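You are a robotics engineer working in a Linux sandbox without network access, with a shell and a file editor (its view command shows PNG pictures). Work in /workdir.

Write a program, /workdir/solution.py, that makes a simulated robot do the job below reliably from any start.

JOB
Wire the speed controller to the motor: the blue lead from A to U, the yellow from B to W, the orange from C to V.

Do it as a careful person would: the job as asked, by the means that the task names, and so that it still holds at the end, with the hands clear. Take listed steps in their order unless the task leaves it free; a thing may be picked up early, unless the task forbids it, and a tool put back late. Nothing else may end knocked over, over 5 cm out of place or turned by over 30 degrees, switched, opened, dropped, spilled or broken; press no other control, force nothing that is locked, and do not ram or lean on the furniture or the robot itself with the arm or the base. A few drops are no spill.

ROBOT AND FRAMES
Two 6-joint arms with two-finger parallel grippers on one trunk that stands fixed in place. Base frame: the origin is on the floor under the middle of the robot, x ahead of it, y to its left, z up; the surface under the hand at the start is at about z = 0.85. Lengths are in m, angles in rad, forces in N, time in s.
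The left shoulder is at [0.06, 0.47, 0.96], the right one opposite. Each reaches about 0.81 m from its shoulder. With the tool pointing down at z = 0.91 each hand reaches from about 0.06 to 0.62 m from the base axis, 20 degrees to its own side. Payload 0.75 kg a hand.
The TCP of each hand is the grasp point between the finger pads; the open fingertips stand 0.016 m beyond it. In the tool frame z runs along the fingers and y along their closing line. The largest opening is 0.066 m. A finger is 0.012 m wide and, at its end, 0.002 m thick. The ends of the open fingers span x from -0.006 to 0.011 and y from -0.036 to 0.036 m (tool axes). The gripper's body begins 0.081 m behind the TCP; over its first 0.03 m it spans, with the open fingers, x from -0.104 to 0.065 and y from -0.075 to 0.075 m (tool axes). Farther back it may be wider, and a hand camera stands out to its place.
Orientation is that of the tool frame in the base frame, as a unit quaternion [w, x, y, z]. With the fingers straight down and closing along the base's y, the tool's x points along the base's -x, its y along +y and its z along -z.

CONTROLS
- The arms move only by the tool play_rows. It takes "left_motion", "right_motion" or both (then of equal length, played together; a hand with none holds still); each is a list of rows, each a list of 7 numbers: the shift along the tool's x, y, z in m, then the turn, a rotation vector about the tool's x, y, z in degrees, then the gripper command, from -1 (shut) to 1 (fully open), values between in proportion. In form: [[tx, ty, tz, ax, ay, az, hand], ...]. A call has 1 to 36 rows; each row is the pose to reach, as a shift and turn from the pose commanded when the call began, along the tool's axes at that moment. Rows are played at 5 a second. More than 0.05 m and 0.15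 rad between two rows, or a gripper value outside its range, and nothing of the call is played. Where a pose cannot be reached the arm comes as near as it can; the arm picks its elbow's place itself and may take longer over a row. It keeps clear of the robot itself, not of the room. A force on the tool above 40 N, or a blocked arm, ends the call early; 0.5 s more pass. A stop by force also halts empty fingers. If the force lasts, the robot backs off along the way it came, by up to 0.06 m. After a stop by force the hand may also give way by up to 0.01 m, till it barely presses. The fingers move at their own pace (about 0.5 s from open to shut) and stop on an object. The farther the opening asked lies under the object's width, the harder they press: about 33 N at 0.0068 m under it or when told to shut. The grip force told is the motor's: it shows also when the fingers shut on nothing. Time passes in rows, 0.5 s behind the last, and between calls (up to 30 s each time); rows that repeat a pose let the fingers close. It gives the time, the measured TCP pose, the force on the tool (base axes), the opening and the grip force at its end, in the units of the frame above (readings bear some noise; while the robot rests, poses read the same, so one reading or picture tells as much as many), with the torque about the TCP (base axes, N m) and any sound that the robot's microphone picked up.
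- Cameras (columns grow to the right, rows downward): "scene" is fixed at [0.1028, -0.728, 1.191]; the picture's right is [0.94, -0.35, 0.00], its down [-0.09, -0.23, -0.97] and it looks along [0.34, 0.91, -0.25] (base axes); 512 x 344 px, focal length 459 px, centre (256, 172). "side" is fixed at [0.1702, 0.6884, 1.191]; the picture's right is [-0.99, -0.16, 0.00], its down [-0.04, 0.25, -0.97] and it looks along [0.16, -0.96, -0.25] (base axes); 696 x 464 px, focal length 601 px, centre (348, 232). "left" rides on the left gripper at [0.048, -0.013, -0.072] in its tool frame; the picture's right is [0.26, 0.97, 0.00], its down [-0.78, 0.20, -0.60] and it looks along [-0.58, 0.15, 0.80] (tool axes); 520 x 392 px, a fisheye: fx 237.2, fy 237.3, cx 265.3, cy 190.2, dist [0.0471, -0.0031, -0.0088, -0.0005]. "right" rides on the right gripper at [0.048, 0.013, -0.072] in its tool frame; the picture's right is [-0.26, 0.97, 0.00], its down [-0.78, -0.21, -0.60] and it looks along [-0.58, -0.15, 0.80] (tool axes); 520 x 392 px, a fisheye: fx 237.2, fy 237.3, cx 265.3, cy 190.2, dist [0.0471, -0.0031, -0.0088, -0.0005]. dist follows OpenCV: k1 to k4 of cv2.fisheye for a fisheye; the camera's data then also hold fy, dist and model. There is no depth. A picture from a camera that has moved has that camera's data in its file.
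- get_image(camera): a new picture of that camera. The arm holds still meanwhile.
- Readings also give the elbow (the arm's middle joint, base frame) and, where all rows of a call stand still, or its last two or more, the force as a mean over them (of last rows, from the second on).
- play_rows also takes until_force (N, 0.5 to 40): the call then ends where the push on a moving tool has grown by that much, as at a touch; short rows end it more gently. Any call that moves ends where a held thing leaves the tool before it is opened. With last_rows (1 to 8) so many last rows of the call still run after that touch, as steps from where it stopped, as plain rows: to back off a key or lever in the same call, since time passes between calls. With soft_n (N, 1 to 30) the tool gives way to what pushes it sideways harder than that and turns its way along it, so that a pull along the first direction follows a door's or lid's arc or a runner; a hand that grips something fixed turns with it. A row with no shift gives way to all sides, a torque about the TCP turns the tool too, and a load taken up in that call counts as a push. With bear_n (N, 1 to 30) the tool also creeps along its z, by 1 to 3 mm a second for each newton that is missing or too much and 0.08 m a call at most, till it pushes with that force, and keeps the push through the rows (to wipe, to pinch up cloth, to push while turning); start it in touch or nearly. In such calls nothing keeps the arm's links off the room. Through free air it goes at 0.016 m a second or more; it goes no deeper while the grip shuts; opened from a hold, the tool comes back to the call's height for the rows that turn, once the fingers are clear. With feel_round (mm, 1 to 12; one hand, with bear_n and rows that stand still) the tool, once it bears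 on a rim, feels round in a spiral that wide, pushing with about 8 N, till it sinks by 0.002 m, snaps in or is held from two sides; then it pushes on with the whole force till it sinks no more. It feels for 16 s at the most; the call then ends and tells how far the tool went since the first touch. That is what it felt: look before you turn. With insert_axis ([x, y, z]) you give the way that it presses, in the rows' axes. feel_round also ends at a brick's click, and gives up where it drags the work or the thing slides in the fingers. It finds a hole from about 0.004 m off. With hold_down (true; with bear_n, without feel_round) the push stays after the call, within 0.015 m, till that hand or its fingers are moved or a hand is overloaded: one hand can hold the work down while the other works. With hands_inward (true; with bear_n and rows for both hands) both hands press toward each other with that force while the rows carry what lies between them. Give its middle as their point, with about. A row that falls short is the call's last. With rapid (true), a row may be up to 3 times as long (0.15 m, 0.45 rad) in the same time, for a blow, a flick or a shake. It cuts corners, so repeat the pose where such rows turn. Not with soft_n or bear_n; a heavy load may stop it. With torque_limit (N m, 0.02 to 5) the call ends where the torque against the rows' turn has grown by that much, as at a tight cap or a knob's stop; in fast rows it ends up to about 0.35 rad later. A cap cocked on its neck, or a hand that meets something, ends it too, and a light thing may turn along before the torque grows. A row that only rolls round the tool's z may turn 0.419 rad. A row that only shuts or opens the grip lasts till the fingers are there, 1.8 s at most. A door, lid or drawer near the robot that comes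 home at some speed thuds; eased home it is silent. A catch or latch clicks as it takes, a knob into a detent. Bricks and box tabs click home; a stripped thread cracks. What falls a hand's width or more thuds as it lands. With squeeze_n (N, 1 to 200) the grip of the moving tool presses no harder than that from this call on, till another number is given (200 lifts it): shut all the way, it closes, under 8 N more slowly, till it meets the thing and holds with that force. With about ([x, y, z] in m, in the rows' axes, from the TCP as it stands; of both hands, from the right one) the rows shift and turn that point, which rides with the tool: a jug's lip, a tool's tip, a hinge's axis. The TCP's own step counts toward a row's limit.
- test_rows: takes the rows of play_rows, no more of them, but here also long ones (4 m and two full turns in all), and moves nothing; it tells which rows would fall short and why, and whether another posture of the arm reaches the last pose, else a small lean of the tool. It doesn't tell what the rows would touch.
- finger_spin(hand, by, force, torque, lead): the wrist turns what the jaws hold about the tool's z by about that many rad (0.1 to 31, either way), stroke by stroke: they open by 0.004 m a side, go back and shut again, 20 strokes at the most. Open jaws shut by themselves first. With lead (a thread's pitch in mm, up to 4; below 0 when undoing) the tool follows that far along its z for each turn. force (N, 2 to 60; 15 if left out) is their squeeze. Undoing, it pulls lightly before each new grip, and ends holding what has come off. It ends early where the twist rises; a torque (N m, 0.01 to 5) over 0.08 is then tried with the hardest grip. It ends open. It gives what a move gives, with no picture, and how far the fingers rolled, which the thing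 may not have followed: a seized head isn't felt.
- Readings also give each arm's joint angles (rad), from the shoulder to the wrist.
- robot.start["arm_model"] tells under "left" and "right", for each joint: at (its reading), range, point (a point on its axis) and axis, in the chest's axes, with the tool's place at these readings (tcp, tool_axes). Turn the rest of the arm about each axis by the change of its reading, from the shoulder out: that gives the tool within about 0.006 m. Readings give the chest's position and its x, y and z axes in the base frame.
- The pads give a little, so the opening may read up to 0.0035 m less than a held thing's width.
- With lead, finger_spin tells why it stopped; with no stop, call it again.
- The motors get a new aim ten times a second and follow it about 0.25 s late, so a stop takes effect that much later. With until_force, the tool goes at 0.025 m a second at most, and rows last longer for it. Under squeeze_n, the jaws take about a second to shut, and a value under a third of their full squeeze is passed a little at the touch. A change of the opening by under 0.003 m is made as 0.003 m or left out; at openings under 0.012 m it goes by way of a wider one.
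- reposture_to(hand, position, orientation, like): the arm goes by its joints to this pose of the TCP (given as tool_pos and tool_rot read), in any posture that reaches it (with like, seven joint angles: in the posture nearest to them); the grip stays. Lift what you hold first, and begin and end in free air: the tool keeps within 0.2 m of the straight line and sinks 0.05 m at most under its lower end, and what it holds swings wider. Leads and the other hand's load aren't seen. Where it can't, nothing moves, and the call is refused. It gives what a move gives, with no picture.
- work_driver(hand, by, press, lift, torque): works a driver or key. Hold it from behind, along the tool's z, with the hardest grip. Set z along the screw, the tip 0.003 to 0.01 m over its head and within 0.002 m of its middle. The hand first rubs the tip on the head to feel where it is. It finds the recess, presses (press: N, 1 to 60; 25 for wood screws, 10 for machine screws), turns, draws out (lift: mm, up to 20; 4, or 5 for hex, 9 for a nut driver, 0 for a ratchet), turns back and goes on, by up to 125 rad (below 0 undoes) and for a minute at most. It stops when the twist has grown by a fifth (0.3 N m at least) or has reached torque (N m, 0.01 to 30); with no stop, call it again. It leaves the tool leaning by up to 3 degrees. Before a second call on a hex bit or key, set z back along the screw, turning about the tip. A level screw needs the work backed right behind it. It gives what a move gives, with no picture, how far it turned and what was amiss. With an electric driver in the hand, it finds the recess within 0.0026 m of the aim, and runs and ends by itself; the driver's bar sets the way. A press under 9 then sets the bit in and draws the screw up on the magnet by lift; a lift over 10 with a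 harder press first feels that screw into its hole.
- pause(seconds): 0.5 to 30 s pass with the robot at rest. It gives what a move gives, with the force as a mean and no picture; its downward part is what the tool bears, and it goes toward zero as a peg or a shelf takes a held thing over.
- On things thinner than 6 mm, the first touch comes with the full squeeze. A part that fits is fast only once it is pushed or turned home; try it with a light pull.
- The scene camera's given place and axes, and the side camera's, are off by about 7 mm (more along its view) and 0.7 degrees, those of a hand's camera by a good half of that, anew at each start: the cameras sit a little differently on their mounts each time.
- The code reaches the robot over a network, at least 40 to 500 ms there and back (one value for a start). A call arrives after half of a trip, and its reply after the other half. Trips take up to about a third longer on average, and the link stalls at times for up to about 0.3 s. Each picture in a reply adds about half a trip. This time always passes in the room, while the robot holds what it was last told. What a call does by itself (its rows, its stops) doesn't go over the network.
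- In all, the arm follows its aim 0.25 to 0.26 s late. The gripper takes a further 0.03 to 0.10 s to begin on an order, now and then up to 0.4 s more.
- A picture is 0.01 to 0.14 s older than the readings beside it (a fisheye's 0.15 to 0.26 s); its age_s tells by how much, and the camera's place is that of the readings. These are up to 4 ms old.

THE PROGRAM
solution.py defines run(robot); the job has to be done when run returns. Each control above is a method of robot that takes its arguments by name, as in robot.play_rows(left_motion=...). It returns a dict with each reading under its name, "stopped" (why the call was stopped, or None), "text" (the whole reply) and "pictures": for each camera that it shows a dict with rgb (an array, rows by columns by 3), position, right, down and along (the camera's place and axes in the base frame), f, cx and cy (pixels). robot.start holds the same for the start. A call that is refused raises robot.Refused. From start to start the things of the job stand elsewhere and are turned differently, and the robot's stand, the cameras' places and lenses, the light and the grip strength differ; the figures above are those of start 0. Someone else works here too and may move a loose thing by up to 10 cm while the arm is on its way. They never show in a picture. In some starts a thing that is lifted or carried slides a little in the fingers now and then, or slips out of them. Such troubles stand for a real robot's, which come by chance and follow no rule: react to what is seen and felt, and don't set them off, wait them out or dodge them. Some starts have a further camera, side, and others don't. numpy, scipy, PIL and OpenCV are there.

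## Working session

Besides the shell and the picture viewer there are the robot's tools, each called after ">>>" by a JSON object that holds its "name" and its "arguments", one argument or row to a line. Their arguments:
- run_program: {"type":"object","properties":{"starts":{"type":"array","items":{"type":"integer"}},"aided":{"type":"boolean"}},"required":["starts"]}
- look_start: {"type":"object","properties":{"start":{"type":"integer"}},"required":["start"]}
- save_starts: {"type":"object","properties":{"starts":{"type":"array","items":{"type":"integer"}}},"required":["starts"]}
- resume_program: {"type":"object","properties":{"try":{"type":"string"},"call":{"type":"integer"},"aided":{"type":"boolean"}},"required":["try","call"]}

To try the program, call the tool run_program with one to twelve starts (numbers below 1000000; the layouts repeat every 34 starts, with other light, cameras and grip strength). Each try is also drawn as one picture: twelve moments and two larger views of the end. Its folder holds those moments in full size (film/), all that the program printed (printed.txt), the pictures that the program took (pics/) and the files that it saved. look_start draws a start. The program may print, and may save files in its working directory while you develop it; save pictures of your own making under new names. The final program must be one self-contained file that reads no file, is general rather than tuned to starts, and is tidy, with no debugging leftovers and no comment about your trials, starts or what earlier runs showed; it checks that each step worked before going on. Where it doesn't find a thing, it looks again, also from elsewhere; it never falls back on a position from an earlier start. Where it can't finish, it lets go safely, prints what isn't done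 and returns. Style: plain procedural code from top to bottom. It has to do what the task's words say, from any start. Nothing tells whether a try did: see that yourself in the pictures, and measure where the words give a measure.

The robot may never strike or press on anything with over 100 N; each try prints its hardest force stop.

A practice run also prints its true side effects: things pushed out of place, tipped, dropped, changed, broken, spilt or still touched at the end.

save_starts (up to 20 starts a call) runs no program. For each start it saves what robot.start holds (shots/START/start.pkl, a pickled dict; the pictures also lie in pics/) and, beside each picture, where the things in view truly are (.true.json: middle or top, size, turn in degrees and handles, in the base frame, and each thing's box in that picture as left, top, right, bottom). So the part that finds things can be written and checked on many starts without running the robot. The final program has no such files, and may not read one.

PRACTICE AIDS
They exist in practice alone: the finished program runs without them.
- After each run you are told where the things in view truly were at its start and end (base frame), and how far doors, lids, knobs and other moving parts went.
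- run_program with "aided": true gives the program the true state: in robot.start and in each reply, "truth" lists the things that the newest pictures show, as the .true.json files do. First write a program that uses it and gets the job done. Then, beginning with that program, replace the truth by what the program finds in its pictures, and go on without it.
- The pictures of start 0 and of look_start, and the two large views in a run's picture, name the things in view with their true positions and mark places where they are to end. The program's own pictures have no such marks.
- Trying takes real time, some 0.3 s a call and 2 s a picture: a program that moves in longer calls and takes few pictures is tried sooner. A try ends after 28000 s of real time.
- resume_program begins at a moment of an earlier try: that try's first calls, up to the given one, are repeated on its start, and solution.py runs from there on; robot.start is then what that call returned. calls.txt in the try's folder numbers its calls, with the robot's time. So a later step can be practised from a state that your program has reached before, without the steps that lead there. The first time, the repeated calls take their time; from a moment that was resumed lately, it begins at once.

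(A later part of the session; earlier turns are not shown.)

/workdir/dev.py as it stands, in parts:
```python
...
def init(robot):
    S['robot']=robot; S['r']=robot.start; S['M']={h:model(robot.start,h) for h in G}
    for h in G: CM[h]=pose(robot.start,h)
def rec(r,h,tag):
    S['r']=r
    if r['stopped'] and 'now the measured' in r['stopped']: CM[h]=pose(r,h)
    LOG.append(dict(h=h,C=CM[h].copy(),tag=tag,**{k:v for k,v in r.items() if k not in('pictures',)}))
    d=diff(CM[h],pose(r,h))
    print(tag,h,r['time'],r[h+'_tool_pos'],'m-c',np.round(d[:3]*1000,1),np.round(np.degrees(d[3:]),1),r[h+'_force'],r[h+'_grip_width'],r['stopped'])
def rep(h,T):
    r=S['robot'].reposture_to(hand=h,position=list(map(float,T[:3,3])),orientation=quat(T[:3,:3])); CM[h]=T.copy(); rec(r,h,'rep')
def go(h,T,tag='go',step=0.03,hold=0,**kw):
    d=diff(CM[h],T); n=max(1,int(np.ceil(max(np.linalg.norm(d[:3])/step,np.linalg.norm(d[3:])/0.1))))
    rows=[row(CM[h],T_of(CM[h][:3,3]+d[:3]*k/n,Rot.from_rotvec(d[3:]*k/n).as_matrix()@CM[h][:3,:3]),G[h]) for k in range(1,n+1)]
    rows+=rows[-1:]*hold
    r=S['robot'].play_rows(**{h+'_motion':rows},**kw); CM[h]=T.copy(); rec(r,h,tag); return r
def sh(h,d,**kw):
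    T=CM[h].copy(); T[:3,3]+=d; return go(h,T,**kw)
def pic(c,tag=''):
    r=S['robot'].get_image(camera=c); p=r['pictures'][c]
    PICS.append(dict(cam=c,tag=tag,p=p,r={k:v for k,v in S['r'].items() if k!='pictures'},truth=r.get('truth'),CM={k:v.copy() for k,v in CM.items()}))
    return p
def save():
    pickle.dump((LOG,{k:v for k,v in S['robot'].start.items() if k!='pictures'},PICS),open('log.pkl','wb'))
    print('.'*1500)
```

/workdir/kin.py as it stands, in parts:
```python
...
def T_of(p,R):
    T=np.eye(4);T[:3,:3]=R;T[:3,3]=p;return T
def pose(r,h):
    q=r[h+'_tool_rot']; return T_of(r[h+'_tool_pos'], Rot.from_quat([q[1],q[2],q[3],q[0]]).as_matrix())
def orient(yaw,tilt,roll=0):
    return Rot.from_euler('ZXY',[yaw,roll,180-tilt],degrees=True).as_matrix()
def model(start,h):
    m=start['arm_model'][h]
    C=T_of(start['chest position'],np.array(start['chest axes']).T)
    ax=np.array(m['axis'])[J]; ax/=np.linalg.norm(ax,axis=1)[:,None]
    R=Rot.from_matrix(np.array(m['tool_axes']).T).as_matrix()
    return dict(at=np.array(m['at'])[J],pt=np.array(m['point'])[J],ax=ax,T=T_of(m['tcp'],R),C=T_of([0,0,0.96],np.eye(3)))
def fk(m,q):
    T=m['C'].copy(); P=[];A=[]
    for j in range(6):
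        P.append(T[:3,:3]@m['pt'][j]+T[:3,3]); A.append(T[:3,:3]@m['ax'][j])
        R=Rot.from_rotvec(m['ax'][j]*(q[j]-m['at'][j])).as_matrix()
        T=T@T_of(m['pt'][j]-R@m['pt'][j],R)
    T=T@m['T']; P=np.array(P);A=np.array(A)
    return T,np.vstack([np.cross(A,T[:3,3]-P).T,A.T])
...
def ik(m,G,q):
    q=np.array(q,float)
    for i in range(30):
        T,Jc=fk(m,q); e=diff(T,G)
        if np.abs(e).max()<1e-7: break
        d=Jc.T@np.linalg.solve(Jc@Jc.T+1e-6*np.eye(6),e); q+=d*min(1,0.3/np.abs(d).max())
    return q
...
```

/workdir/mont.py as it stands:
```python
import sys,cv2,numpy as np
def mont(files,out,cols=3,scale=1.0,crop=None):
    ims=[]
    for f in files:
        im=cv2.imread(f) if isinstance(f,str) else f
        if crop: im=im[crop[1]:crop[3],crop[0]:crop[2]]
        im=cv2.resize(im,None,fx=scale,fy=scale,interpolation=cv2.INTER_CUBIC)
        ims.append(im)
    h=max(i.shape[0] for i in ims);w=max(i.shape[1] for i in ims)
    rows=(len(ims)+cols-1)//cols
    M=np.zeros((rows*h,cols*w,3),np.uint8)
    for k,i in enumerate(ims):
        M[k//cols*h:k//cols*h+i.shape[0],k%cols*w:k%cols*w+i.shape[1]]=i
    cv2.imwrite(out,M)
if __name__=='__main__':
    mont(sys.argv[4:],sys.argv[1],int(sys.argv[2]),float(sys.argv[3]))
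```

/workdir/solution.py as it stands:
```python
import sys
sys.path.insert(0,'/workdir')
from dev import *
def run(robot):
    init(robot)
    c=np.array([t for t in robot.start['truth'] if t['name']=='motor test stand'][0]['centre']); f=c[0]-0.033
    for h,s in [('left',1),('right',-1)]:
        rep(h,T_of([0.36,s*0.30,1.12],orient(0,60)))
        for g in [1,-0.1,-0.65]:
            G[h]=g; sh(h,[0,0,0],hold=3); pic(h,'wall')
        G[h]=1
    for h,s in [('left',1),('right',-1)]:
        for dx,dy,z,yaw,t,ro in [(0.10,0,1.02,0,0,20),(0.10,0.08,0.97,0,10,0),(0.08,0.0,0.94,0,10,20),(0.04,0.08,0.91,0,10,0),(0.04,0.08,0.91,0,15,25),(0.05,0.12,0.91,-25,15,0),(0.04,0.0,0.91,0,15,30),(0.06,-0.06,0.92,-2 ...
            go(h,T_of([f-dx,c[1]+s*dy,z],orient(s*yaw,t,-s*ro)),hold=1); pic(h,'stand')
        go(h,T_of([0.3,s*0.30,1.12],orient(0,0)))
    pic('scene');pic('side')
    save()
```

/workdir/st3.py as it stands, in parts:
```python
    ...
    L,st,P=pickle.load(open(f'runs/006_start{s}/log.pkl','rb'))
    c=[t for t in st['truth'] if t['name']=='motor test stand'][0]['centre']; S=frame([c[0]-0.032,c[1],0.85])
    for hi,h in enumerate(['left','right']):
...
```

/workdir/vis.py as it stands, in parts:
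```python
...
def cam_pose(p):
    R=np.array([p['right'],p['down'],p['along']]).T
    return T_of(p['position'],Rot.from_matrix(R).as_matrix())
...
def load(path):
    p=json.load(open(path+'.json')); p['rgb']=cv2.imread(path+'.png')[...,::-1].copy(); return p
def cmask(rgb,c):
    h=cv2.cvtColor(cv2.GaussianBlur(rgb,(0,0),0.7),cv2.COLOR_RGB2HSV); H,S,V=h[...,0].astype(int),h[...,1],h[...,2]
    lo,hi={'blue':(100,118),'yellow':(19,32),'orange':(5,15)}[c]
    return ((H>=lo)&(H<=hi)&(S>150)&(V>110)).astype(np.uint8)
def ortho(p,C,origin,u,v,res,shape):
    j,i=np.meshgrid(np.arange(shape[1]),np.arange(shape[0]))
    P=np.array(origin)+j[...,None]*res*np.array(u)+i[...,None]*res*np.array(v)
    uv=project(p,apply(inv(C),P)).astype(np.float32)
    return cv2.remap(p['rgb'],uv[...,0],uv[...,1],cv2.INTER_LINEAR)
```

View /workdir/v/a.png

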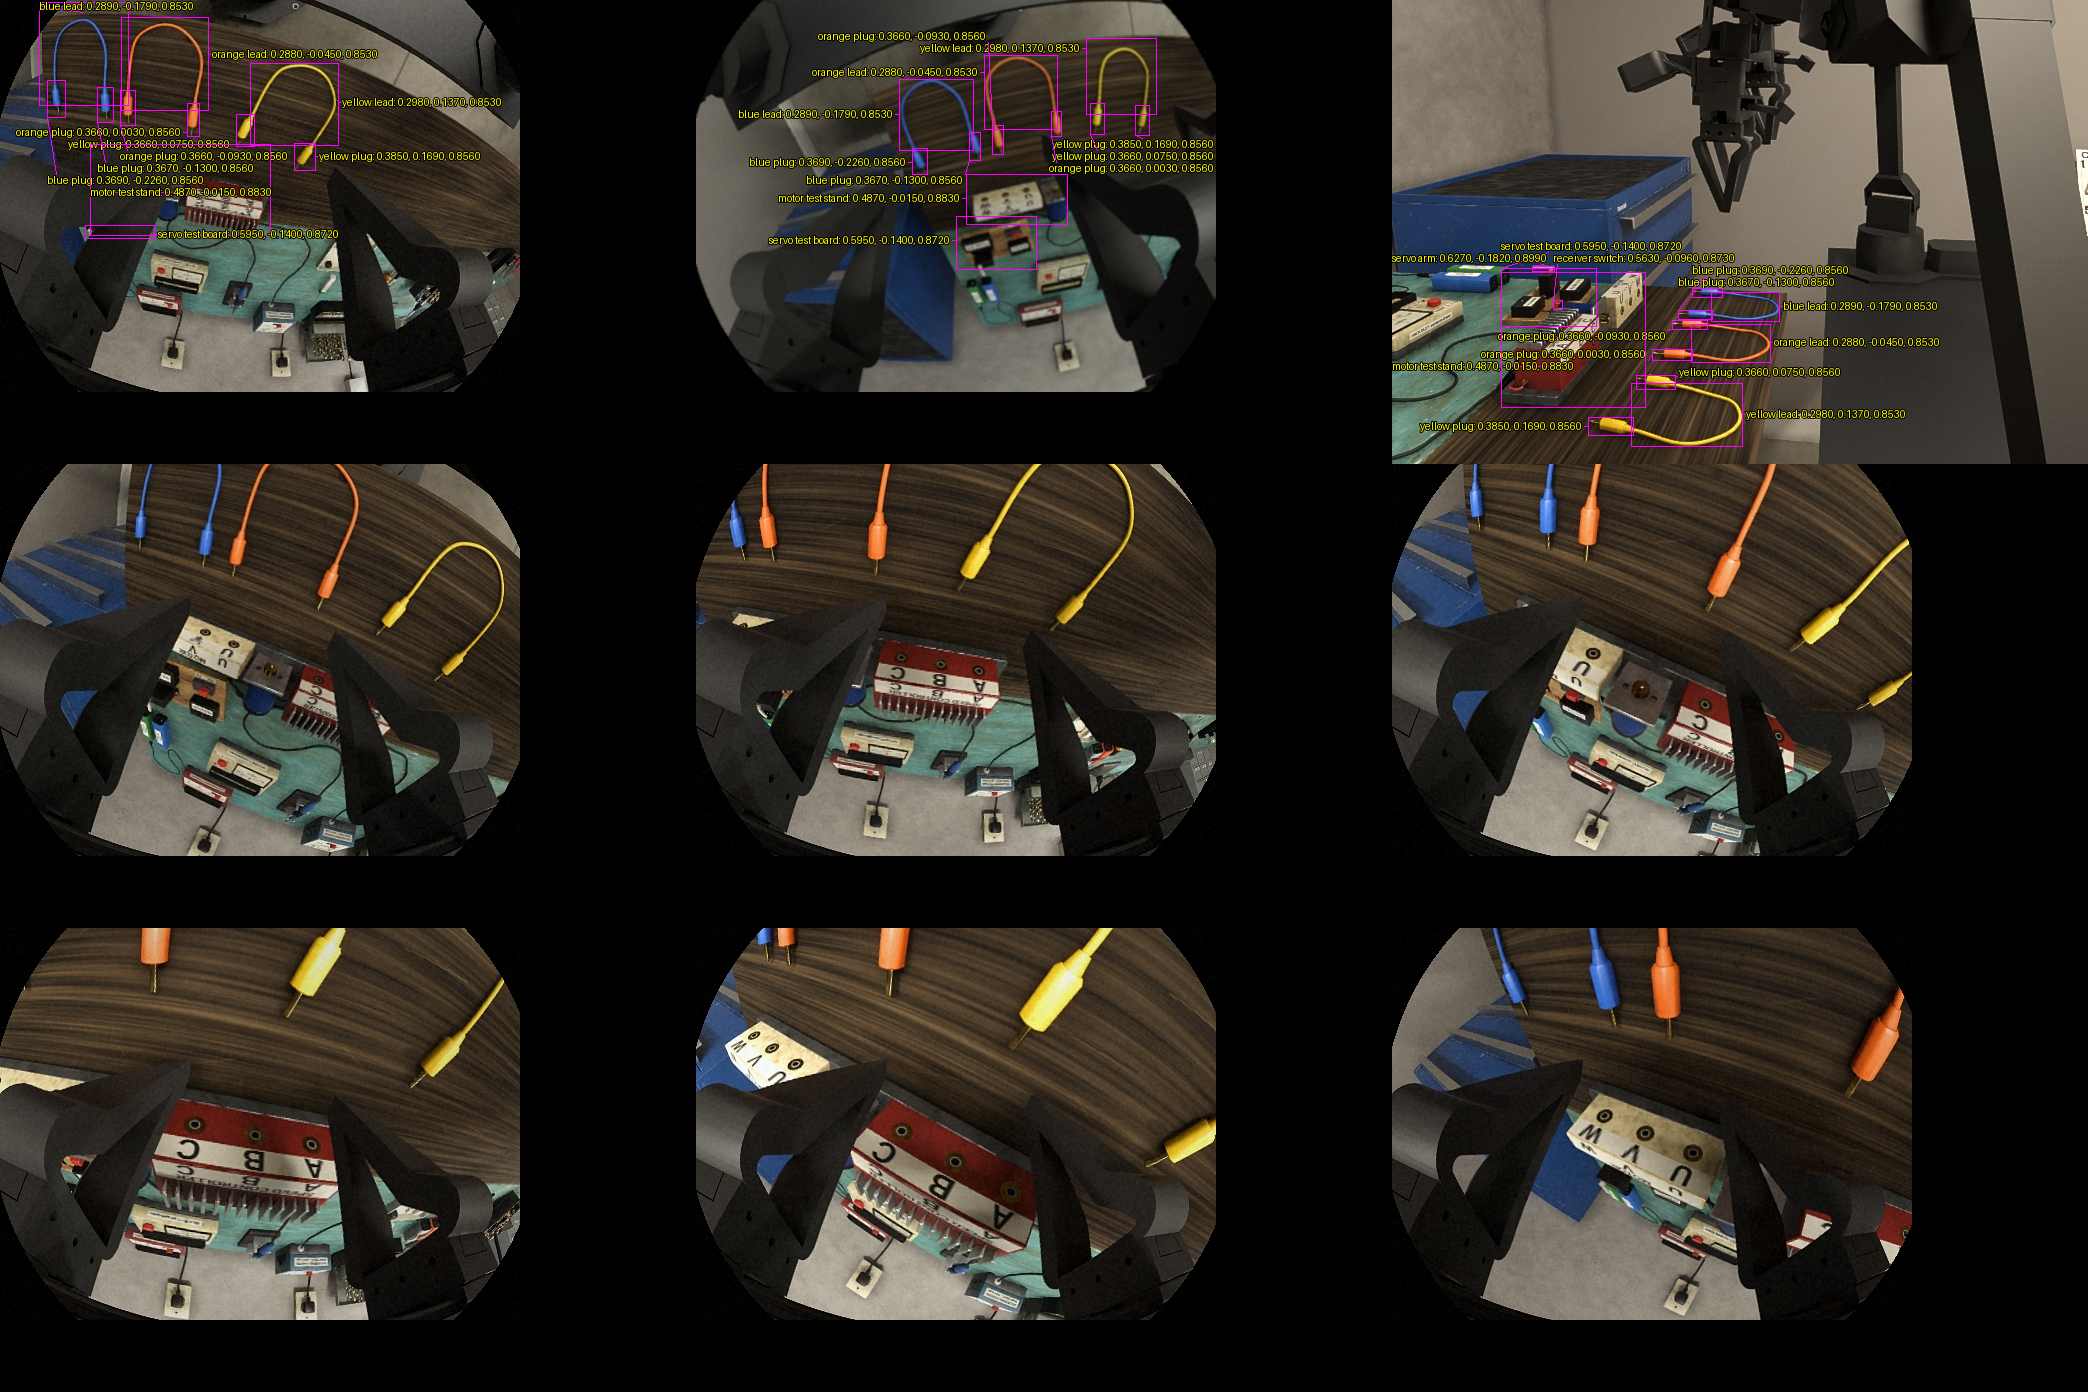

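```bash
cd /workdir && cat runs/005_start0/solution.py; python3 - <<'E'
import cv2
from mont import mont
ims=[cv2.imread(f'runs/005_start0/pics/{n}_left.png') for n in ['029','032','036','039']]
ims=[(255*(i/255.)**0.7).astype('uint8') for i in ims]
mont(ims,'v/a.png',2,1.6)
E
```

```text
import numpy as np, pickle, sys, cv2
sys.path.insert(0,'/workdir')
from kin import *
from vis import *
np.set_printoptions(linewidth=200,precision=4,suppress=True)
def run(robot):
    LOG=[]; S={}; CM={}; G={'left':1,'right':1}
    def rec(r,h,tag):
        S['r']=r
        LOG.append(dict(h=h,C=CM[h].copy(),tag=tag,**{k:v for k,v in r.items() if k not in('pictures','truth')}))
        d=diff(CM[h],pose(r,h))
        print(tag,h,r['time'],r[h+'_tool_pos'],'meas-cmd',np.round(d[:3]*1000,1),np.round(np.degrees(d[3:]),1),r[h+'_force'],r[h+'_ft_torque'],r[h+'_grip_width'],r['stopped'])
    def rep(h,T):
        r=robot.reposture_to(hand=h,position=list(map(float,T[:3,3])),orientation=quat(T[:3,:3])); CM[h]=T.copy(); rec(r,h,'rep')
    def go(h,T,tag='go',step=0.02,**kw):
        d=diff(CM[h],T); n=max(1,int(np.ceil(max(np.linalg.norm(d[:3])/step,np.linalg.norm(d[3:])/0.1))))
        rows=[row(CM[h],T_of(CM[h][:3,3]+d[:3]*k/n,Rot.from_rotvec(d[3:]*k/n).as_matrix()@CM[h][:3,:3]),G[h]) for k in range(1,n+1)]
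        r=robot.play_rows(**{h+'_motion':rows},**kw); CM[h]=T.copy(); rec(r,h,tag); return r
    def sh(h,d,**kw):
        T=CM[h].copy(); T[:3,3]+=d; return go(h,T,**kw)
    def pic(c):
        return robot.get_image(camera=c)['pictures'][c]
    rep('right',T_of([0.25,-0.3,1.08],orient(0,0)))
    h='left'; P=np.array([0.366,0.003,0.856]); R=orient(0,25)
    G[h]=0.0
    rep(h,T_of(P+[0,0,0.09],R))
    for z in [0.05,0.035]:
        go(h,T_of(P+[0,0,z],R))
        p=pic(h); C=cam_pose(p)
        o=ortho(p,C,P+[-0.05,-0.05,0],[1,0,0],[0,1,0],0.0005,(200,200))
        m=cv2.morphologyEx(cmask(o,'orange'),cv2.MORPH_OPEN,np.ones((17,17),np.uint8))
        i,j=np.nonzero(m); P=P+[-0.05+j.mean()*0.0005,-0.05+i.mean()*0.0005,0]; print('plug',P)
    T=T_of(P+[0,0,0.035],R); go(h,T)
    off=pose(S['r'],h)[:3,3]-T[:3,3]
    sh(h,[-off[0]-0.004,-off[1],0]); pic(h)
    for k in range(12):
        r=sh(h,[0,0,-0.004],tag='down')
    pic(h); pic('side')
    sh(h,[0,0,0.012])
    G[h]=-1; sh(h,[0,0,0]); pic(h); pic('side')
    sh(h,[0,0,0.05]); pic(h); pic('side')
    go(h,T_of([0.40,0.085,0.89],R)); pic(h); pic('side')
    go(h,T_of([0.415,0.085,0.885],R)); pic(h); pic('side'); pic('scene')
    pickle.dump((LOG,{k:v for k,v in robot.start.items() if k!='pictures'}),open('log.pkl','wb'))
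    print('.'*1500)
```

View /workdir/v/a.png

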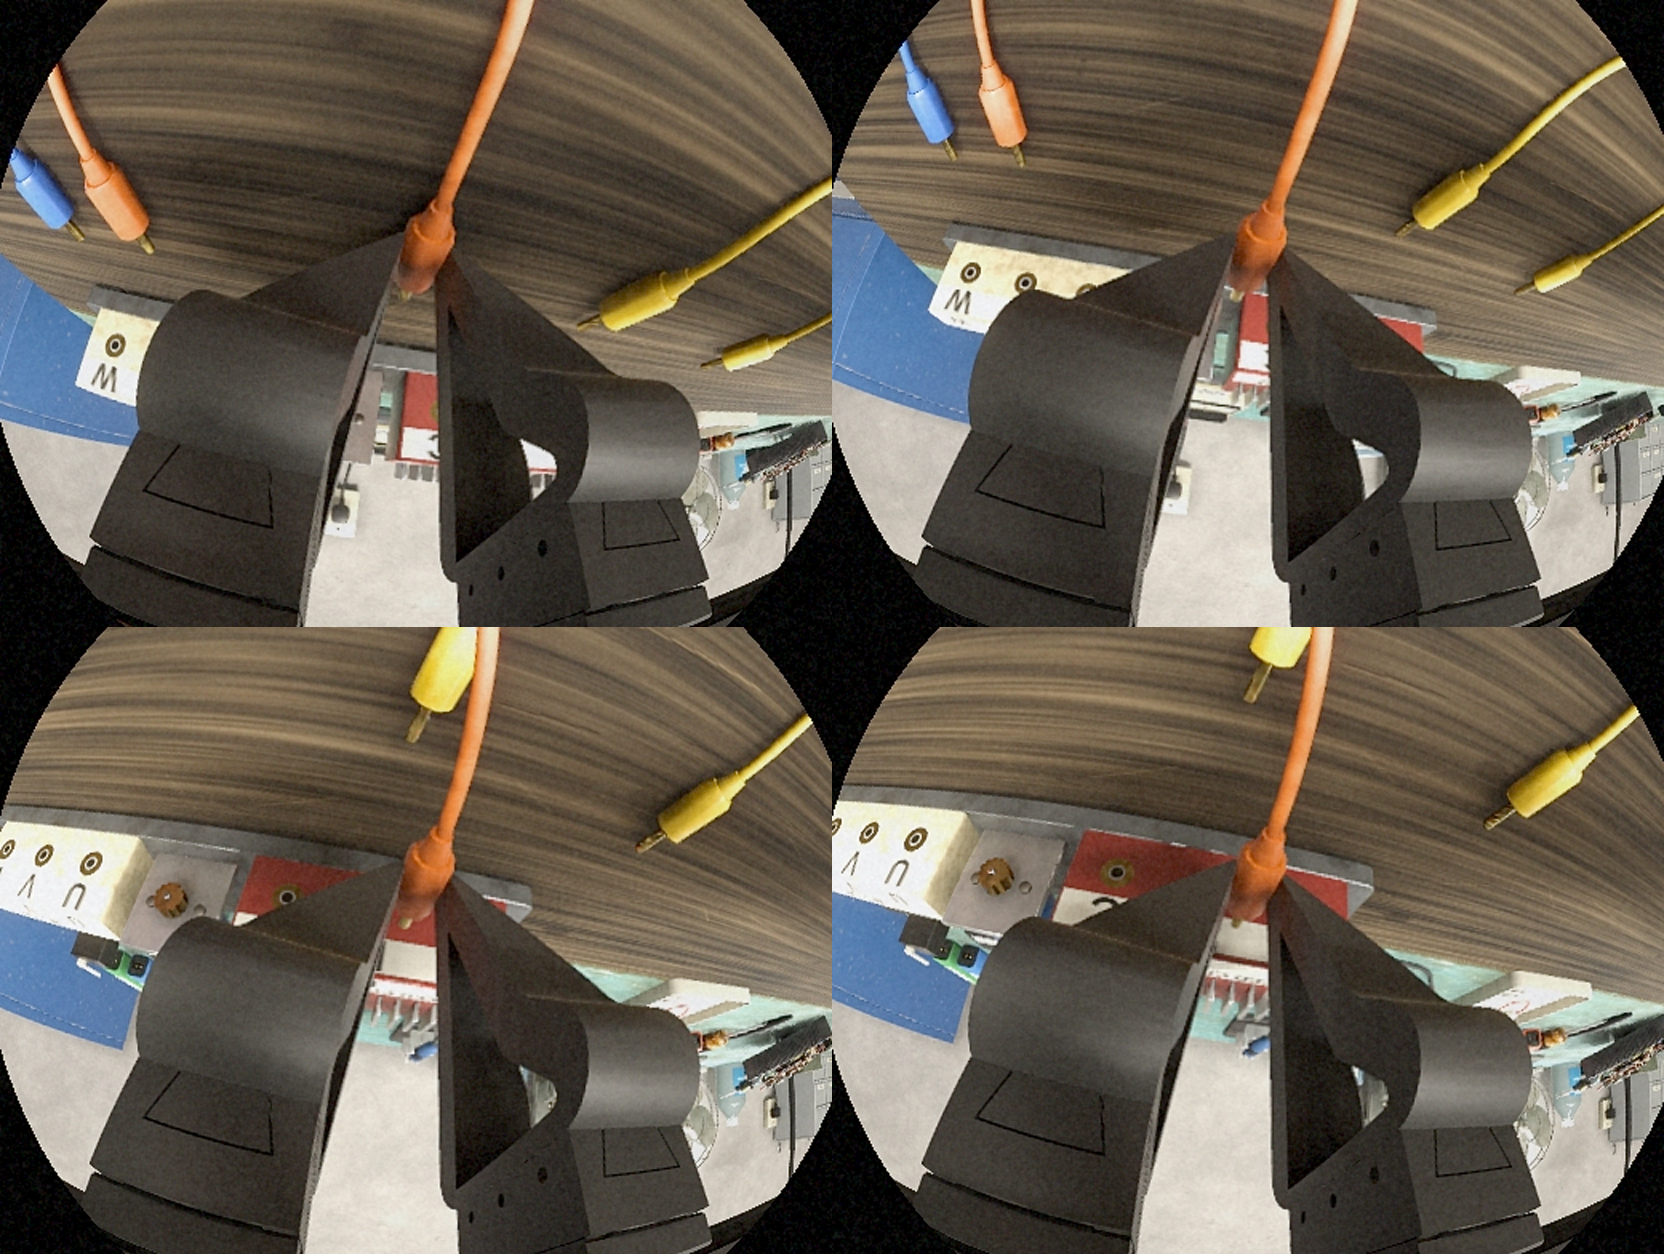

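```bash
cd /workdir && cat > an2.py <<'E'
import pickle,numpy as np
from kin import *
np.set_printoptions(linewidth=200,precision=2,suppress=True)
for run in ['005_start0','006_start0','006_start7','006_start12']:
  d=pickle.load(open(f'runs/{run}/log.pkl','rb')); LOG,st=d[0],d[1]
  for h in ['left','right']:
    M=model(st,h); E=[];TAU=[];Q=[];tags=[]
    for l in LOG:
        if l['h']!=h or l['tag']=='rep': continue
        q0=np.array(l[h+'_joint angles'])[J]; q=ik(M,pose(l,h),q0); qc=ik(M,l['C'],q)
        Jc=fk(M,q)[1]; tau=Jc.T@np.r_[l[h+'_force'],l[h+'_ft_torque']]
        E.append(q-qc);TAU.append(tau);Q.append(q);tags.append(l['tag'])
    if len(E)<5: continue
    E=np.array(E);TAU=np.array(TAU)
    print(run,h,len(E))
    for j in range(6):
        A=np.c_[E[:,j],np.ones(len(E))]; c,*_=np.linalg.lstsq(A,TAU[:,j],rcond=None); print('   j',j+1,c,'res',np.std(A@c-TAU[:,j]).round(2),'range',E[:,j].min().round(4),E[:,j].max().round(4))
    if run=='005_start0':
        for e,t,g,q in zip(E,TAU,tags,Q): print(g,e*1000,t,q)
print({k:v for k,v in st['arm_model']['left'].items()})
E
python3 an2.py
```

```text
005_start0 left 21
   j 1 [40.06  0.05] res 0.48 range -0.0049 0.0049
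   j 2 [76.2  -1.94] res 4.41 range -0.0491 0.0096
   j 3 [10.1  -0.93] res 1.18 range -0.0217 0.0125
   j 4 [ 5.55 -0.19] res 0.27 range -0.0173 0.0039
   j 5 [12.15  0.33] res 1.1 range -0.0091 0.0421
   j 6 [ 2.75 -0.  ] res 0.05 range -0.0258 0.0059
go [-1.48  5.51  3.33  3.89 -0.58  1.07] [ 0.54 -0.81 -0.53  0.11 -0.08  0.04] [ 1.13  0.65  1.19 -0.43  1.15  1.27]
go [-4.93  8.6   5.33  1.92 -2.08  3.66] [-0.16 -0.96 -0.77 -0.15 -0.18 -0.01] [ 1.13  0.65  1.25 -0.44  1.1   1.31]
go [-3.7   9.65  6.27  1.44 -3.8   3.79] [-0.35 -0.47 -0.69 -0.18 -0.25  0.  ] [ 1.13  0.65  1.26 -0.44  1.1   1.31]
go [-4.13  7.61 10.99  1.82 -9.14  0.8 ] [-0.45 -0.33 -0.2  -0.15 -0.06  0.03] [ 1.14  0.65  1.26 -0.44  1.1   1.31]
down [-4.03  2.79  7.94  1.83 -3.97  0.26] [-0.69 -0.84 -0.69 -0.29 -0.1   0.02] [ 1.14  0.65  1.26 -0.44  1.09  1.32]
down [-3.96  3.51  5.23  2.26 -2.16 -0.64] [ 0.03 -0.88 -0.62 -0.07 -0.05  0.02] [ 1.14  0.65  1.26 -0.45  1.09  1.32]
down [-3.92  1.62 11.9   1.45 -7.52  5.91] [ 0.25 -0.24 -0.24  0.06 -0.05  0.02] [ 1.14  0.66  1.27 -0.45  1.07  1.33]
down [-3.48  0.33 12.51  1.01 -4.84  5.83] [-0.28 -0.94 -0.77 -0.17 -0.13  0.03] [ 1.14  0.66  1.28 -0.45  1.06  1.34]
down [-2.99  0.87  7.64  1.59  0.73  1.95] [ 0.01 -1.57 -0.61 -0.09  0.22  0.03] [ 1.14  0.67  1.28 -0.45  1.06  1.34]
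down [-1.92 -4.79  4.99 -0.67  5.32 -0.68] [-0.69 -3.69 -1.37 -0.52  0.54 -0.01] [ 1.14  0.67  1.28 -0.46  1.06  1.34]
down [ -0.46 -10.53   3.42  -2.7    9.27  -2.67] [ 0.47 -6.96 -2.16 -0.37  1.15 -0.05] [ 1.14  0.66  1.28 -0.46  1.05  1.34]
down [  0.09 -15.76  -0.38  -2.36  16.3   -9.73] [ 0.03 -8.55 -2.05 -0.58  1.92 -0.12] [ 1.14  0.67  1.28 -0.47  1.05  1.34]
down [  1.46 -23.9    2.48  -7.15  16.42  -7.24] [  1.11 -10.54  -2.71  -0.44   2.08  -0.12] [ 1.14  0.66  1.29 -0.47  1.04  1.35]
down [  2.52 -29.22  -0.57  -9.26  23.08 -10.42] [  0.56 -12.9   -3.19  -0.73   2.73  -0.11] [ 1.14  0.66  1.29 -0.48  1.04  1.35]
down [  3.06 -36.24  -0.97  -9.32  27.09 -14.29] [  0.27 -14.12  -2.98  -0.88   3.39  -0.17] [ 1.14  0.66  1.3  -0.48  1.04  1.35]
down [  3.51 -43.01  -3.8   -8.82  35.4  -17.9 ] [ 0.26  0.21 -0.27 -0.   -0.34 -0.03] [ 1.14  0.66  1.3  -0.48  1.04  1.35]
go [  2.21 -26.4   -2.6   -7.9   33.6  -17.69] [-0.43  1.01  0.87  0.04  0.24  0.01] [ 1.14  0.66  1.29 -0.47  1.06  1.34]
go [  2.44 -26.36  -3.84 -10.    35.21 -13.03] [ 0.33 -0.2  -0.5   0.06 -0.39  0.02] [ 1.14  0.66  1.29 -0.48  1.06  1.34]
go [  4.9  -15.57   1.52 -17.3   28.16  -6.2 ] [-0.04  1.42  0.63  0.15 -0.14  0.04] [ 1.15  0.61  1.23 -0.45  1.17  1.29]
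go [ -0.89 -23.72 -21.73  -0.52  40.32 -25.83] [ 0.69 -0.07 -1.62 -0.15 -1.08 -0.05] [ 0.98  0.45  1.51 -0.45  0.97  1.2 ]
go [  3.46 -49.05  -6.92  -1.89  42.1  -20.86] [-0.88  0.5   1.46 -0.05  0.98 -0.01] [ 0.96  0.46  1.49 -0.45  0.97  1.17]
006_start0 left 16
   j 1 [18.34  0.16] res 0.28 range -0.004 0.0072
   j 2 [-0.94  0.3 ] res 0.29 range -0.0004 0.0325
   j 3 [118.03  -0.65] res 1.04 range -0.0036 0.0173
   j 4 [7.12 0.02] res 0.14 range -0.0045 0.0077
   j 5 [71.91 -0.17] res 0.88 range -0.0067 0.0148
   j 6 [ 0.98 -0.01] res 0.03 range -0.0069 0.0068
006_start0 right 16
   j 1 [-21.01   0.12] res 0.25 range -0.0034 0.0036
   j 2 [5.06 0.15] res 0.3 range -0.0003 0.0374
   j 3 [95.84 -0.73] res 0.82 range -0.0079 0.0274
   j 4 [-6.25 -0.04] res 0.08 range -0.0126 0.0099
   j 5 [5.48 0.02] res 0.85 range -0.0165 0.0135
   j 6 [-0.7  -0.01] res 0.02 range -0.0069 0.0129
006_start7 left 16
   j 1 [17.26  0.04] res 0.23 range -0.0019 0.0095
   j 2 [5.8  0.14] res 0.35 range -0.0018 0.0313
   j 3 [145.82  -1.38] res 0.71 range -0.0015 0.0238
   j 4 [-3.88 -0.04] res 0.12 range -0.0109 0.0076
   j 5 [22.46 -0.02] res 0.81 range -0.0101 0.007
   j 6 [-1.93  0.01] res 0.03 range -0.0019 0.0154
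006_start7 right 16
   j 1 [-20.8    0.25] res 0.27 range -0.0036 0.0072
   j 2 [-0.28  0.44] res 0.35 range -0.0084 0.0405
   j 3 [60.97 -0.23] res 1.08 range -0.0103 0.039
   j 4 [-4.06  0.02] res 0.11 range -0.0089 0.0126
   j 5 [9.55 0.02] res 0.91 range -0.017 0.0109
   j 6 [ 1.78 -0.01] res 0.02 range -0.0084 0.0168
006_start12 left 16
   j 1 [5.55 0.08] res 0.33 range -0.0062 0.0037
   j 2 [1.87 0.32] res 0.31 range 0.0029 0.0316
   j 3 [156.09  -1.18] res 0.55 range -0.0016 0.0221
   j 4 [-4.22 -0.04] res 0.09 range -0.0107 0.0129
   j 5 [-23.65   0.02] res 0.86 range -0.0053 0.0056
   j 6 [1.88 0.01] res 0.04 range -0.0098 0.0074
006_start12 right 16
   j 1 [11.86  0.08] res 0.35 range -0.0317 0.0187
   j 2 [-1.5   0.13] res 0.45 range -0.3772 0.012
   j 3 [ 3.6  -0.96] res 1.24 range 0.0 0.71
   j 4 [-1.27 -0.18] res 0.09 range -0.1806 0.0103
   j 5 [-5.47 -0.72] res 0.97 range -0.3397 0.0109
   j 6 [-0.05  0.01] res 0.04 range -0.0216 0.1342
{'at': [0.86394, 0.03491, 0.0, 1.34914, -0.00314, 1.77151, 0.86167], 'range': [[-3.05433, 3.05433], [-1.81514, 1.22173], [0.0, 0.0], [0.03491, 3.10669], [-3.05433, 3.05433], [-1.8326, 2.19911], [-3.05433, 3.05433]], 'point': [[0.06, 0.47, -0.048], [0.06, 0.47, 0.0], [0.06, 0.47, 0.0], [0.1055, 0.4168, 0.2977], [0.2331, 0.2673, 0.3349], [0.2969, 0.1926, 0.3534], [0.2962, 0.1939, 0.2487]], 'axis': [[0.0, 0.0, -1.0], [0.7604, 0.6495, 0.0], [0.0, 0.0, 0.0], [0.7604, 0.6495, 0.0], [-0.6382, 0.7472, -0.1856], [0.76, 0.6499, 0.0031], [0.0068, -0.0127, 0.9999]], 'slides': [False, False, False, False, False, False, False], 'tcp': [0.2956, 0.1952, 0.1537], 'tool_axes': [[-1.0, 0.0007, 0.006], [0.0008, 0.9999, 0.0127], [-0.006, 0.0127, -0.9999]]}
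```

```bash
cd /workdir && cat > solution.py <<'E'
import sys
sys.path.insert(0,'/workdir')
from dev import *
def tr(name,near):
    t=[t for t in PICS[-1]['truth'] if t['name']==name]
    if not t: return None
    return min(t,key=lambda t:np.linalg.norm(np.array(t['centre'])-near))
def run(robot):
    init(robot)
    st=[t for t in robot.start['truth'] if t['name']=='motor test stand'][0]; c=np.array(st['centre']); print(st)
    sock=np.array([c[0]-0.032,c[1]+0.05,0.878])
    rep('right',T_of([0.25,-0.3,1.08],orient(0,0)))
    h='left'; P=np.array([0.366,0.003,0.856]); R=orient(0,15)
    G[h]=0.0
    rep(h,T_of(P+[0,0,0.09],R))
    for z in [0.05,0.035]:
        go(h,T_of(P+[0,0,z],R))
        p=pic(h); C=cam_pose(p)
        o=ortho(p,C,P+[-0.05,-0.05,0],[1,0,0],[0,1,0],0.0005,(200,200))
        m=cv2.morphologyEx(cmask(o,'orange'),cv2.MORPH_OPEN,np.ones((17,17),np.uint8))
        i,j=np.nonzero(m); P=P+[-0.05+j.mean()*0.0005,-0.05+i.mean()*0.0005,0]; print('plug',P)
    T=T_of(P+[0,0,0.035],R); go(h,T)
    off=pose(S['r'],h)[:3,3]-T[:3,3]
    sh(h,[-off[0]-0.006,-off[1],0]); pic(h,'above')
    sh(h,[0,0,-0.024],step=0.006,hold=1); pic(h,'down')
    G[h]=-1; sh(h,[0,0,0],hold=2); pic(h,'shut')
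    sh(h,[0,0,0.05]); pic(h,'lift')
    rep('right',T_of([sock[0]-0.03,sock[1]-0.16,0.93],orient(80,30)))
    go(h,T_of(sock+[-0.055,0,0.015],R))
    for k in range(5):
        pic(h,'servo'); t=tr('orange plug',sock); print(t)
        e=sock+[-0.034,0,0]-np.array(t['centre']); 
        if np.abs(e).max()<0.0011: break
        sh(h,e,hold=1)
    pic('right','obs')
    ax=CM[h][:3,:3].T@np.array([1.,0,0])
    r=robot.play_rows(left_motion=[[0,0,0,0,0,0,-1]]*5,bear_n=25,feel_round=4,insert_axis=list(map(float,ax))); print(r['text']); rec(r,h,'feel')
    pic(h,'in'); print(tr('orange plug',sock),tr('motor test stand',sock)); pic('right','obs')
    r=robot.play_rows(left_motion=[[0,0,0,0,0,0,-0.3]]*3);rec(r,h,'open')
    pic(h,'in'); print(tr('orange plug',sock),tr('motor test stand',sock)); pic('right','obs')
    r=robot.play_rows(left_motion=[[0,0,-0.02*k,0,0,0,-0.3] for k in (1,2,3)]);rec(r,h,'up')
    pic(h,'in'); print(tr('orange plug',sock),tr('motor test stand',sock)); pic('right','obs')
    save()
E
```

```text
(no output)
```

>>> {"name": "run_program", "arguments": {
  "starts": [0],
  "aided": true
}}

```text
start 0: the program ran to its end; ended at 37 s after 37 calls; force stops 0; side effects: none; picture: runs/007_start0/film.png
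truly, at the start (base frame, m): yellow lead middle [0.298, 0.137, 0.853]; yellow plug middle [0.385, 0.169, 0.856], turned -101.0 degrees; yellow plug middle [0.366, 0.075, 0.856], turned -101.0 degrees; orange lead middle [0.288, -0.045, 0.853]; orange plug middle [0.366, 0.003, 0.856], turned -90.0 degrees; orange plug middle [0.366, -0.093, 0.856], turned -90.0 degrees; blue lead middle [0.289, -0.179, 0.853]; blue plug middle [0.367, -0.13, 0.856], turned -89.0 degrees; blue plug middle [0.369, -0.226, 0.856], turned -89.0 degrees; motor test stand middle [0.487, -0.015, 0.883], turned -90.0 degrees; receiver switch middle [0.563, -0.096, 0.873], slid to 0.0 (shut 0.0, open 0.01); servo test board middle [0.595, -0.14, 0.872], turned -84.0 degrees; servo arm middle [0.627, -0.182, 0.899], turned to -0.0 degrees (shut -50.0, open 50.0)
truly, at the end (base frame, m): yellow lead middle [0.298, 0.137, 0.853]; yellow plug middle [0.385, 0.169, 0.856], turned -101.0 degrees; yellow plug middle [0.366, 0.075, 0.856], turned -101.0 degrees; orange lead middle [0.352, 0.002, 0.862]; orange plug middle [0.463, 0.029, 0.882], turned -91.0 degrees; orange plug middle [0.368, -0.093, 0.856], turned -131.0 degrees; blue lead middle [0.289, -0.179, 0.853]; blue plug middle [0.367, -0.13, 0.856], turned -89.0 degrees; blue plug middle [0.369, -0.226, 0.856], turned -89.0 degrees; motor test stand middle [0.508, -0.022, 0.883], turned -91.0 degrees; receiver switch middle [0.563, -0.096, 0.873], slid to 0.0 (shut 0.0, open 0.01); servo test board middle [0.595, -0.14, 0.872], turned -84.0 degrees; servo arm middle [0.627, -0.182, 0.899], turned to -0.0 degrees (shut -50.0, open 50.0); tester button middle [0.717, -0.037, 0.89], slid to -0.0 (shut 0.0, open 0.003); battery tester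 middle [0.75, 0.0, 0.872], turned -94.0 degrees; cover screw middle [0.549, 0.338, 0.854], turned 3.0 degrees
truly, parts that move: receiver switch slides from 0 (shut) to 10 (open) mm: 0 at the start, 0 to 0 on the way, 0 at the end; servo arm turns from -50 (shut) to 50 (open) degrees: -0 at the start, -0 to -0 on the way, -0 at the end; tester button slides from 0 (shut) to 3 (open) mm: -0 at the start, -0 to -0 on the way, -0 at the end
], 'yaw': -91.0, 'tilt': 91, 'foot_top_z': [0.875, 0.888]} {'name': 'motor test stand', 'centre': [0.507, -0.022, 0.883], 'size': [0.31, 0.066, 0.067], 'yaw': -91.0, 'tilt': 0, 'foot_top_z': [0.85, 0.917]}
open left 34.5 [0.4658, 0.0297, 0.8938] m-c [40.8 -4.3 -9.2] [ 1.9  2.8 -1.3] [-15.1, 3.6, 0.2] 0.0223 None
{'name': 'orange plug', 'centre': [0.462, 0.029, 0.882], 'size': [0.012, 0.012, 0.049], 'yaw': -91.0, 'tilt': 91, 'foot_top_z': [0.875, 0.888]} {'name': 'motor test stand', 'centre': [0.507, -0.022, 0.883], 'size': [0.31, 0.066, 0.067], 'yaw': -91.0, 'tilt': 0, 'foot_top_z': [0.85, 0.917]}
up left 36.2 [0.4892, 0.0609, 0.9388] m-c [64.2 26.9 35.8] [3.5 2.2 2.3] [-0.6, 0.0, -2.4] 0.0226 None
{'name': 'orange plug', 'centre': [0.463, 0.029, 0.882], 'size': [0.012, 0.012, 0.049], 'yaw': -91.0, 'tilt': 91, 'foot_top_z': [0.875, 0.888]} {'name': 'motor test stand', 'centre': [0.508, -0.022, 0.883], 'size': [0.31, 0.066, 0.067], 'yaw': -91.0, 'tilt': 0, 'foot_top_z': [0.85, 0.917]}
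............................................................................................................................................................................................................................................................................................................................................................................................................................................................................................................................................................................................................................................................................................................................................................................................................................................................................................................................................................................................................................................................................................................................................................................................................................................................................................................................................................................................................................................................................................................................................................
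```

```bash
cd /workdir && cut -c1-600 runs/007_start0/printed.txt | head -40; ls runs/007_start0/pics/*.png | tail -14; python3 - <<'E'
import cv2,glob
from mont import mont
f=sorted(glob.glob('runs/007_start0/pics/*.png'))[-8:]
ims=[cv2.imread(n) for n in f]
ims=[(255*(i/255.)**0.7).astype('uint8') for i in ims]
mont(ims[0::2]+ims[1::2],'v/a.png',4,0.95)
E
```

```text
{'name': 'motor test stand', 'centre': [0.487, -0.015, 0.883], 'size': [0.31, 0.066, 0.067], 'yaw': -90.0, 'tilt': 0, 'foot_top_z': [0.85, 0.917]}
rep right 1.7 [0.2507, -0.2985, 1.0763] m-c [ 0.7  1.5 -3.7] [-0.6  0.6  0.2] [2.2, 3.3, 2.8] 0.066 None
rep left 2.9 [0.3643, 0.0076, 0.937] m-c [-1.7  4.6 -9. ] [1.2 1.2 0.3] [-3.6, 5.8, -0.9] 0.066 None
go left 3.9 [0.3659, 0.005, 0.902] m-c [-0.1  2.  -4. ] [0.5 0.4 0.1] [-0.7, -0.6, 1.5] 0.0329 None
plug [0.3682 0.0047 0.856 ]
go left 4.9 [0.366, 0.0044, 0.887] m-c [-2.2 -0.3 -4. ] [ 0.4  0.4 -0.2] [0.3, 0.0, 2.2] 0.0329 None
plug [0.3692 0.0032 0.856 ]
go left 5.9 [0.3661, 0.0056, 0.8827] m-c [-3.1  2.4 -8.3] [ 0.8  0.6 -0.1] [-2.7, 6.2, -0.7] 0.0329 None
go left 6.7 [0.3661, 0.0054, 0.8827] m-c [-0.2  4.6 -8.3] [0.8 0.6 0.2] [-2.7, 3.0, 0.3] 0.0329 None
go left 8.6 [0.367, 0.0024, 0.8689] m-c [0.7 1.6 1.9] [0.2 0.1 0. ] [-1.9, 2.3, 10.3] 0.0322 None
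go left 10.2 [0.366, -0.0005, 0.8685] m-c [-0.3 -1.3  1.5] [-0.2 -0.1 -0. ] [1.1, -1.9, 10.4] 0.0109 None
go left 11.4 [0.3627, 0.0063, 0.8907] m-c [ -3.6   5.5 -26.3] [ 2.4  1.3 -0. ] [0.0, -0.5, -2.7] 0.0109 None
rep right 13.6 [0.418, -0.1268, 0.9218] m-c [-7.  -1.8 -8.2] [-1.1  1.4  0.2] [-4.7, -3.1, 0.3] 0.0657 None
go left 14.6 [0.3979, 0.0411, 0.8732] m-c [ -2.1   6.1 -19.8] [1.9 1.3 0.3] [4.6, -6.0, -1.6] 0.0109 None
{'name': 'orange plug', 'centre': [0.397, 0.039, 0.86], 'size': [0.012, 0.012, 0.049], 'yaw': -91.0, 'tilt': 89, 'foot_top_z': [0.854, 0.867]}
go left 16.0 [0.4226, 0.0364, 0.9033] m-c [-1.4  5.4 -7.7] [0.9 0.6 0. ] [-3.8, 5.5, -1.9] 0.0109 None
{'name': 'orange plug', 'centre': [0.422, 0.034, 0.891], 'size': [0.012, 0.012, 0.049], 'yaw': -91.0, 'tilt': 89, 'foot_top_z': [0.884, 0.897]}
go left 17.1 [0.4235, 0.0343, 0.8956] m-c [ 0.5  2.3 -2.4] [0.5 0.4 0.1] [-0.5, -0.6, 0.8] 0.0109 None
{'name': 'orange plug', 'centre': [0.422, 0.032, 0.883], 'size': [0.012, 0.012, 0.049], 'yaw': -91.0, 'tilt': 89, 'foot_top_z': [0.877, 0.89]}
go left 18.3 [0.4204, 0.0378, 0.8833] m-c [-1.6  2.8 -9.7] [ 0.8  0.9 -0.1] [1.5, -3.0, 0.6] 0.0109 None
{'name': 'orange plug', 'centre': [0.419, 0.035, 0.871], 'size': [0.012, 0.012, 0.049], 'yaw': -91.0, 'tilt': 89, 'foot_top_z': [0.864, 0.877]}
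go left 19.5 [0.4213, 0.0385, 0.8876] m-c [ -2.7   3.5 -12.4] [ 1.2  0.9 -0.1] [-3.1, 3.1, -1.3] 0.0109 None
{'name': 'orange plug', 'centre': [0.42, 0.036, 0.875], 'size': [0.012, 0.012, 0.049], 'yaw': -91.0, 'tilt': 89, 'foot_top_z': [0.869, 0.882]}
go left 20.6 [0.422, 0.0379, 0.891] m-c [ -3.    3.9 -12. ] [1.2 0.9 0. ] [-2.7, 4.0, -1.1] 0.0109 None
time: 33.0
left_tool_pos: [0.465, 0.031, 0.8931]
left_tool_rot: [0.102, 0.016, 0.994, 0.016]
left_force: [-17.2, 5.6, 2.6]
left_mean force: [-14.57, 8.05, 1.98]
left_ft_torque: [-0.24, -0.14, -0.06]
left_grip_width: 0.0109
left_gripper_force: 32.8
left_joint angles: [0.885, 0.923, 0.0, 0.663, -0.178, 1.45, 0.862]
left_elbow: [0.2339, 0.257, 1.0932]
right_tool_pos: [0.422, -0.1268, 0.9224]
right_tool_rot: [0.188, -0.623, 0.741, 0.168]
right_force: [-1.9, -1.0, 0.9]
right_mean force: [-2.52, -1.23, 0.73]
right_ft_torque: [-0.04, 0.07, 0.02]
right_grip_width: 0.066
runs/007_start0/pics/015_left.png
runs/007_start0/pics/017_left.png
runs/007_start0/pics/020_left.png
runs/007_start0/pics/023_left.png
runs/007_start0/pics/025_left.png
runs/007_start0/pics/027_left.png
runs/007_start0/pics/029_left.png
runs/007_start0/pics/031_right.png
runs/007_start0/pics/034_left.png
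runs/007_start0/pics/035_right.png
runs/007_start0/pics/037_left.png
runs/007_start0/pics/038_right.png
runs/007_start0/pics/040_left.png
runs/007_start0/pics/041_right.png
```

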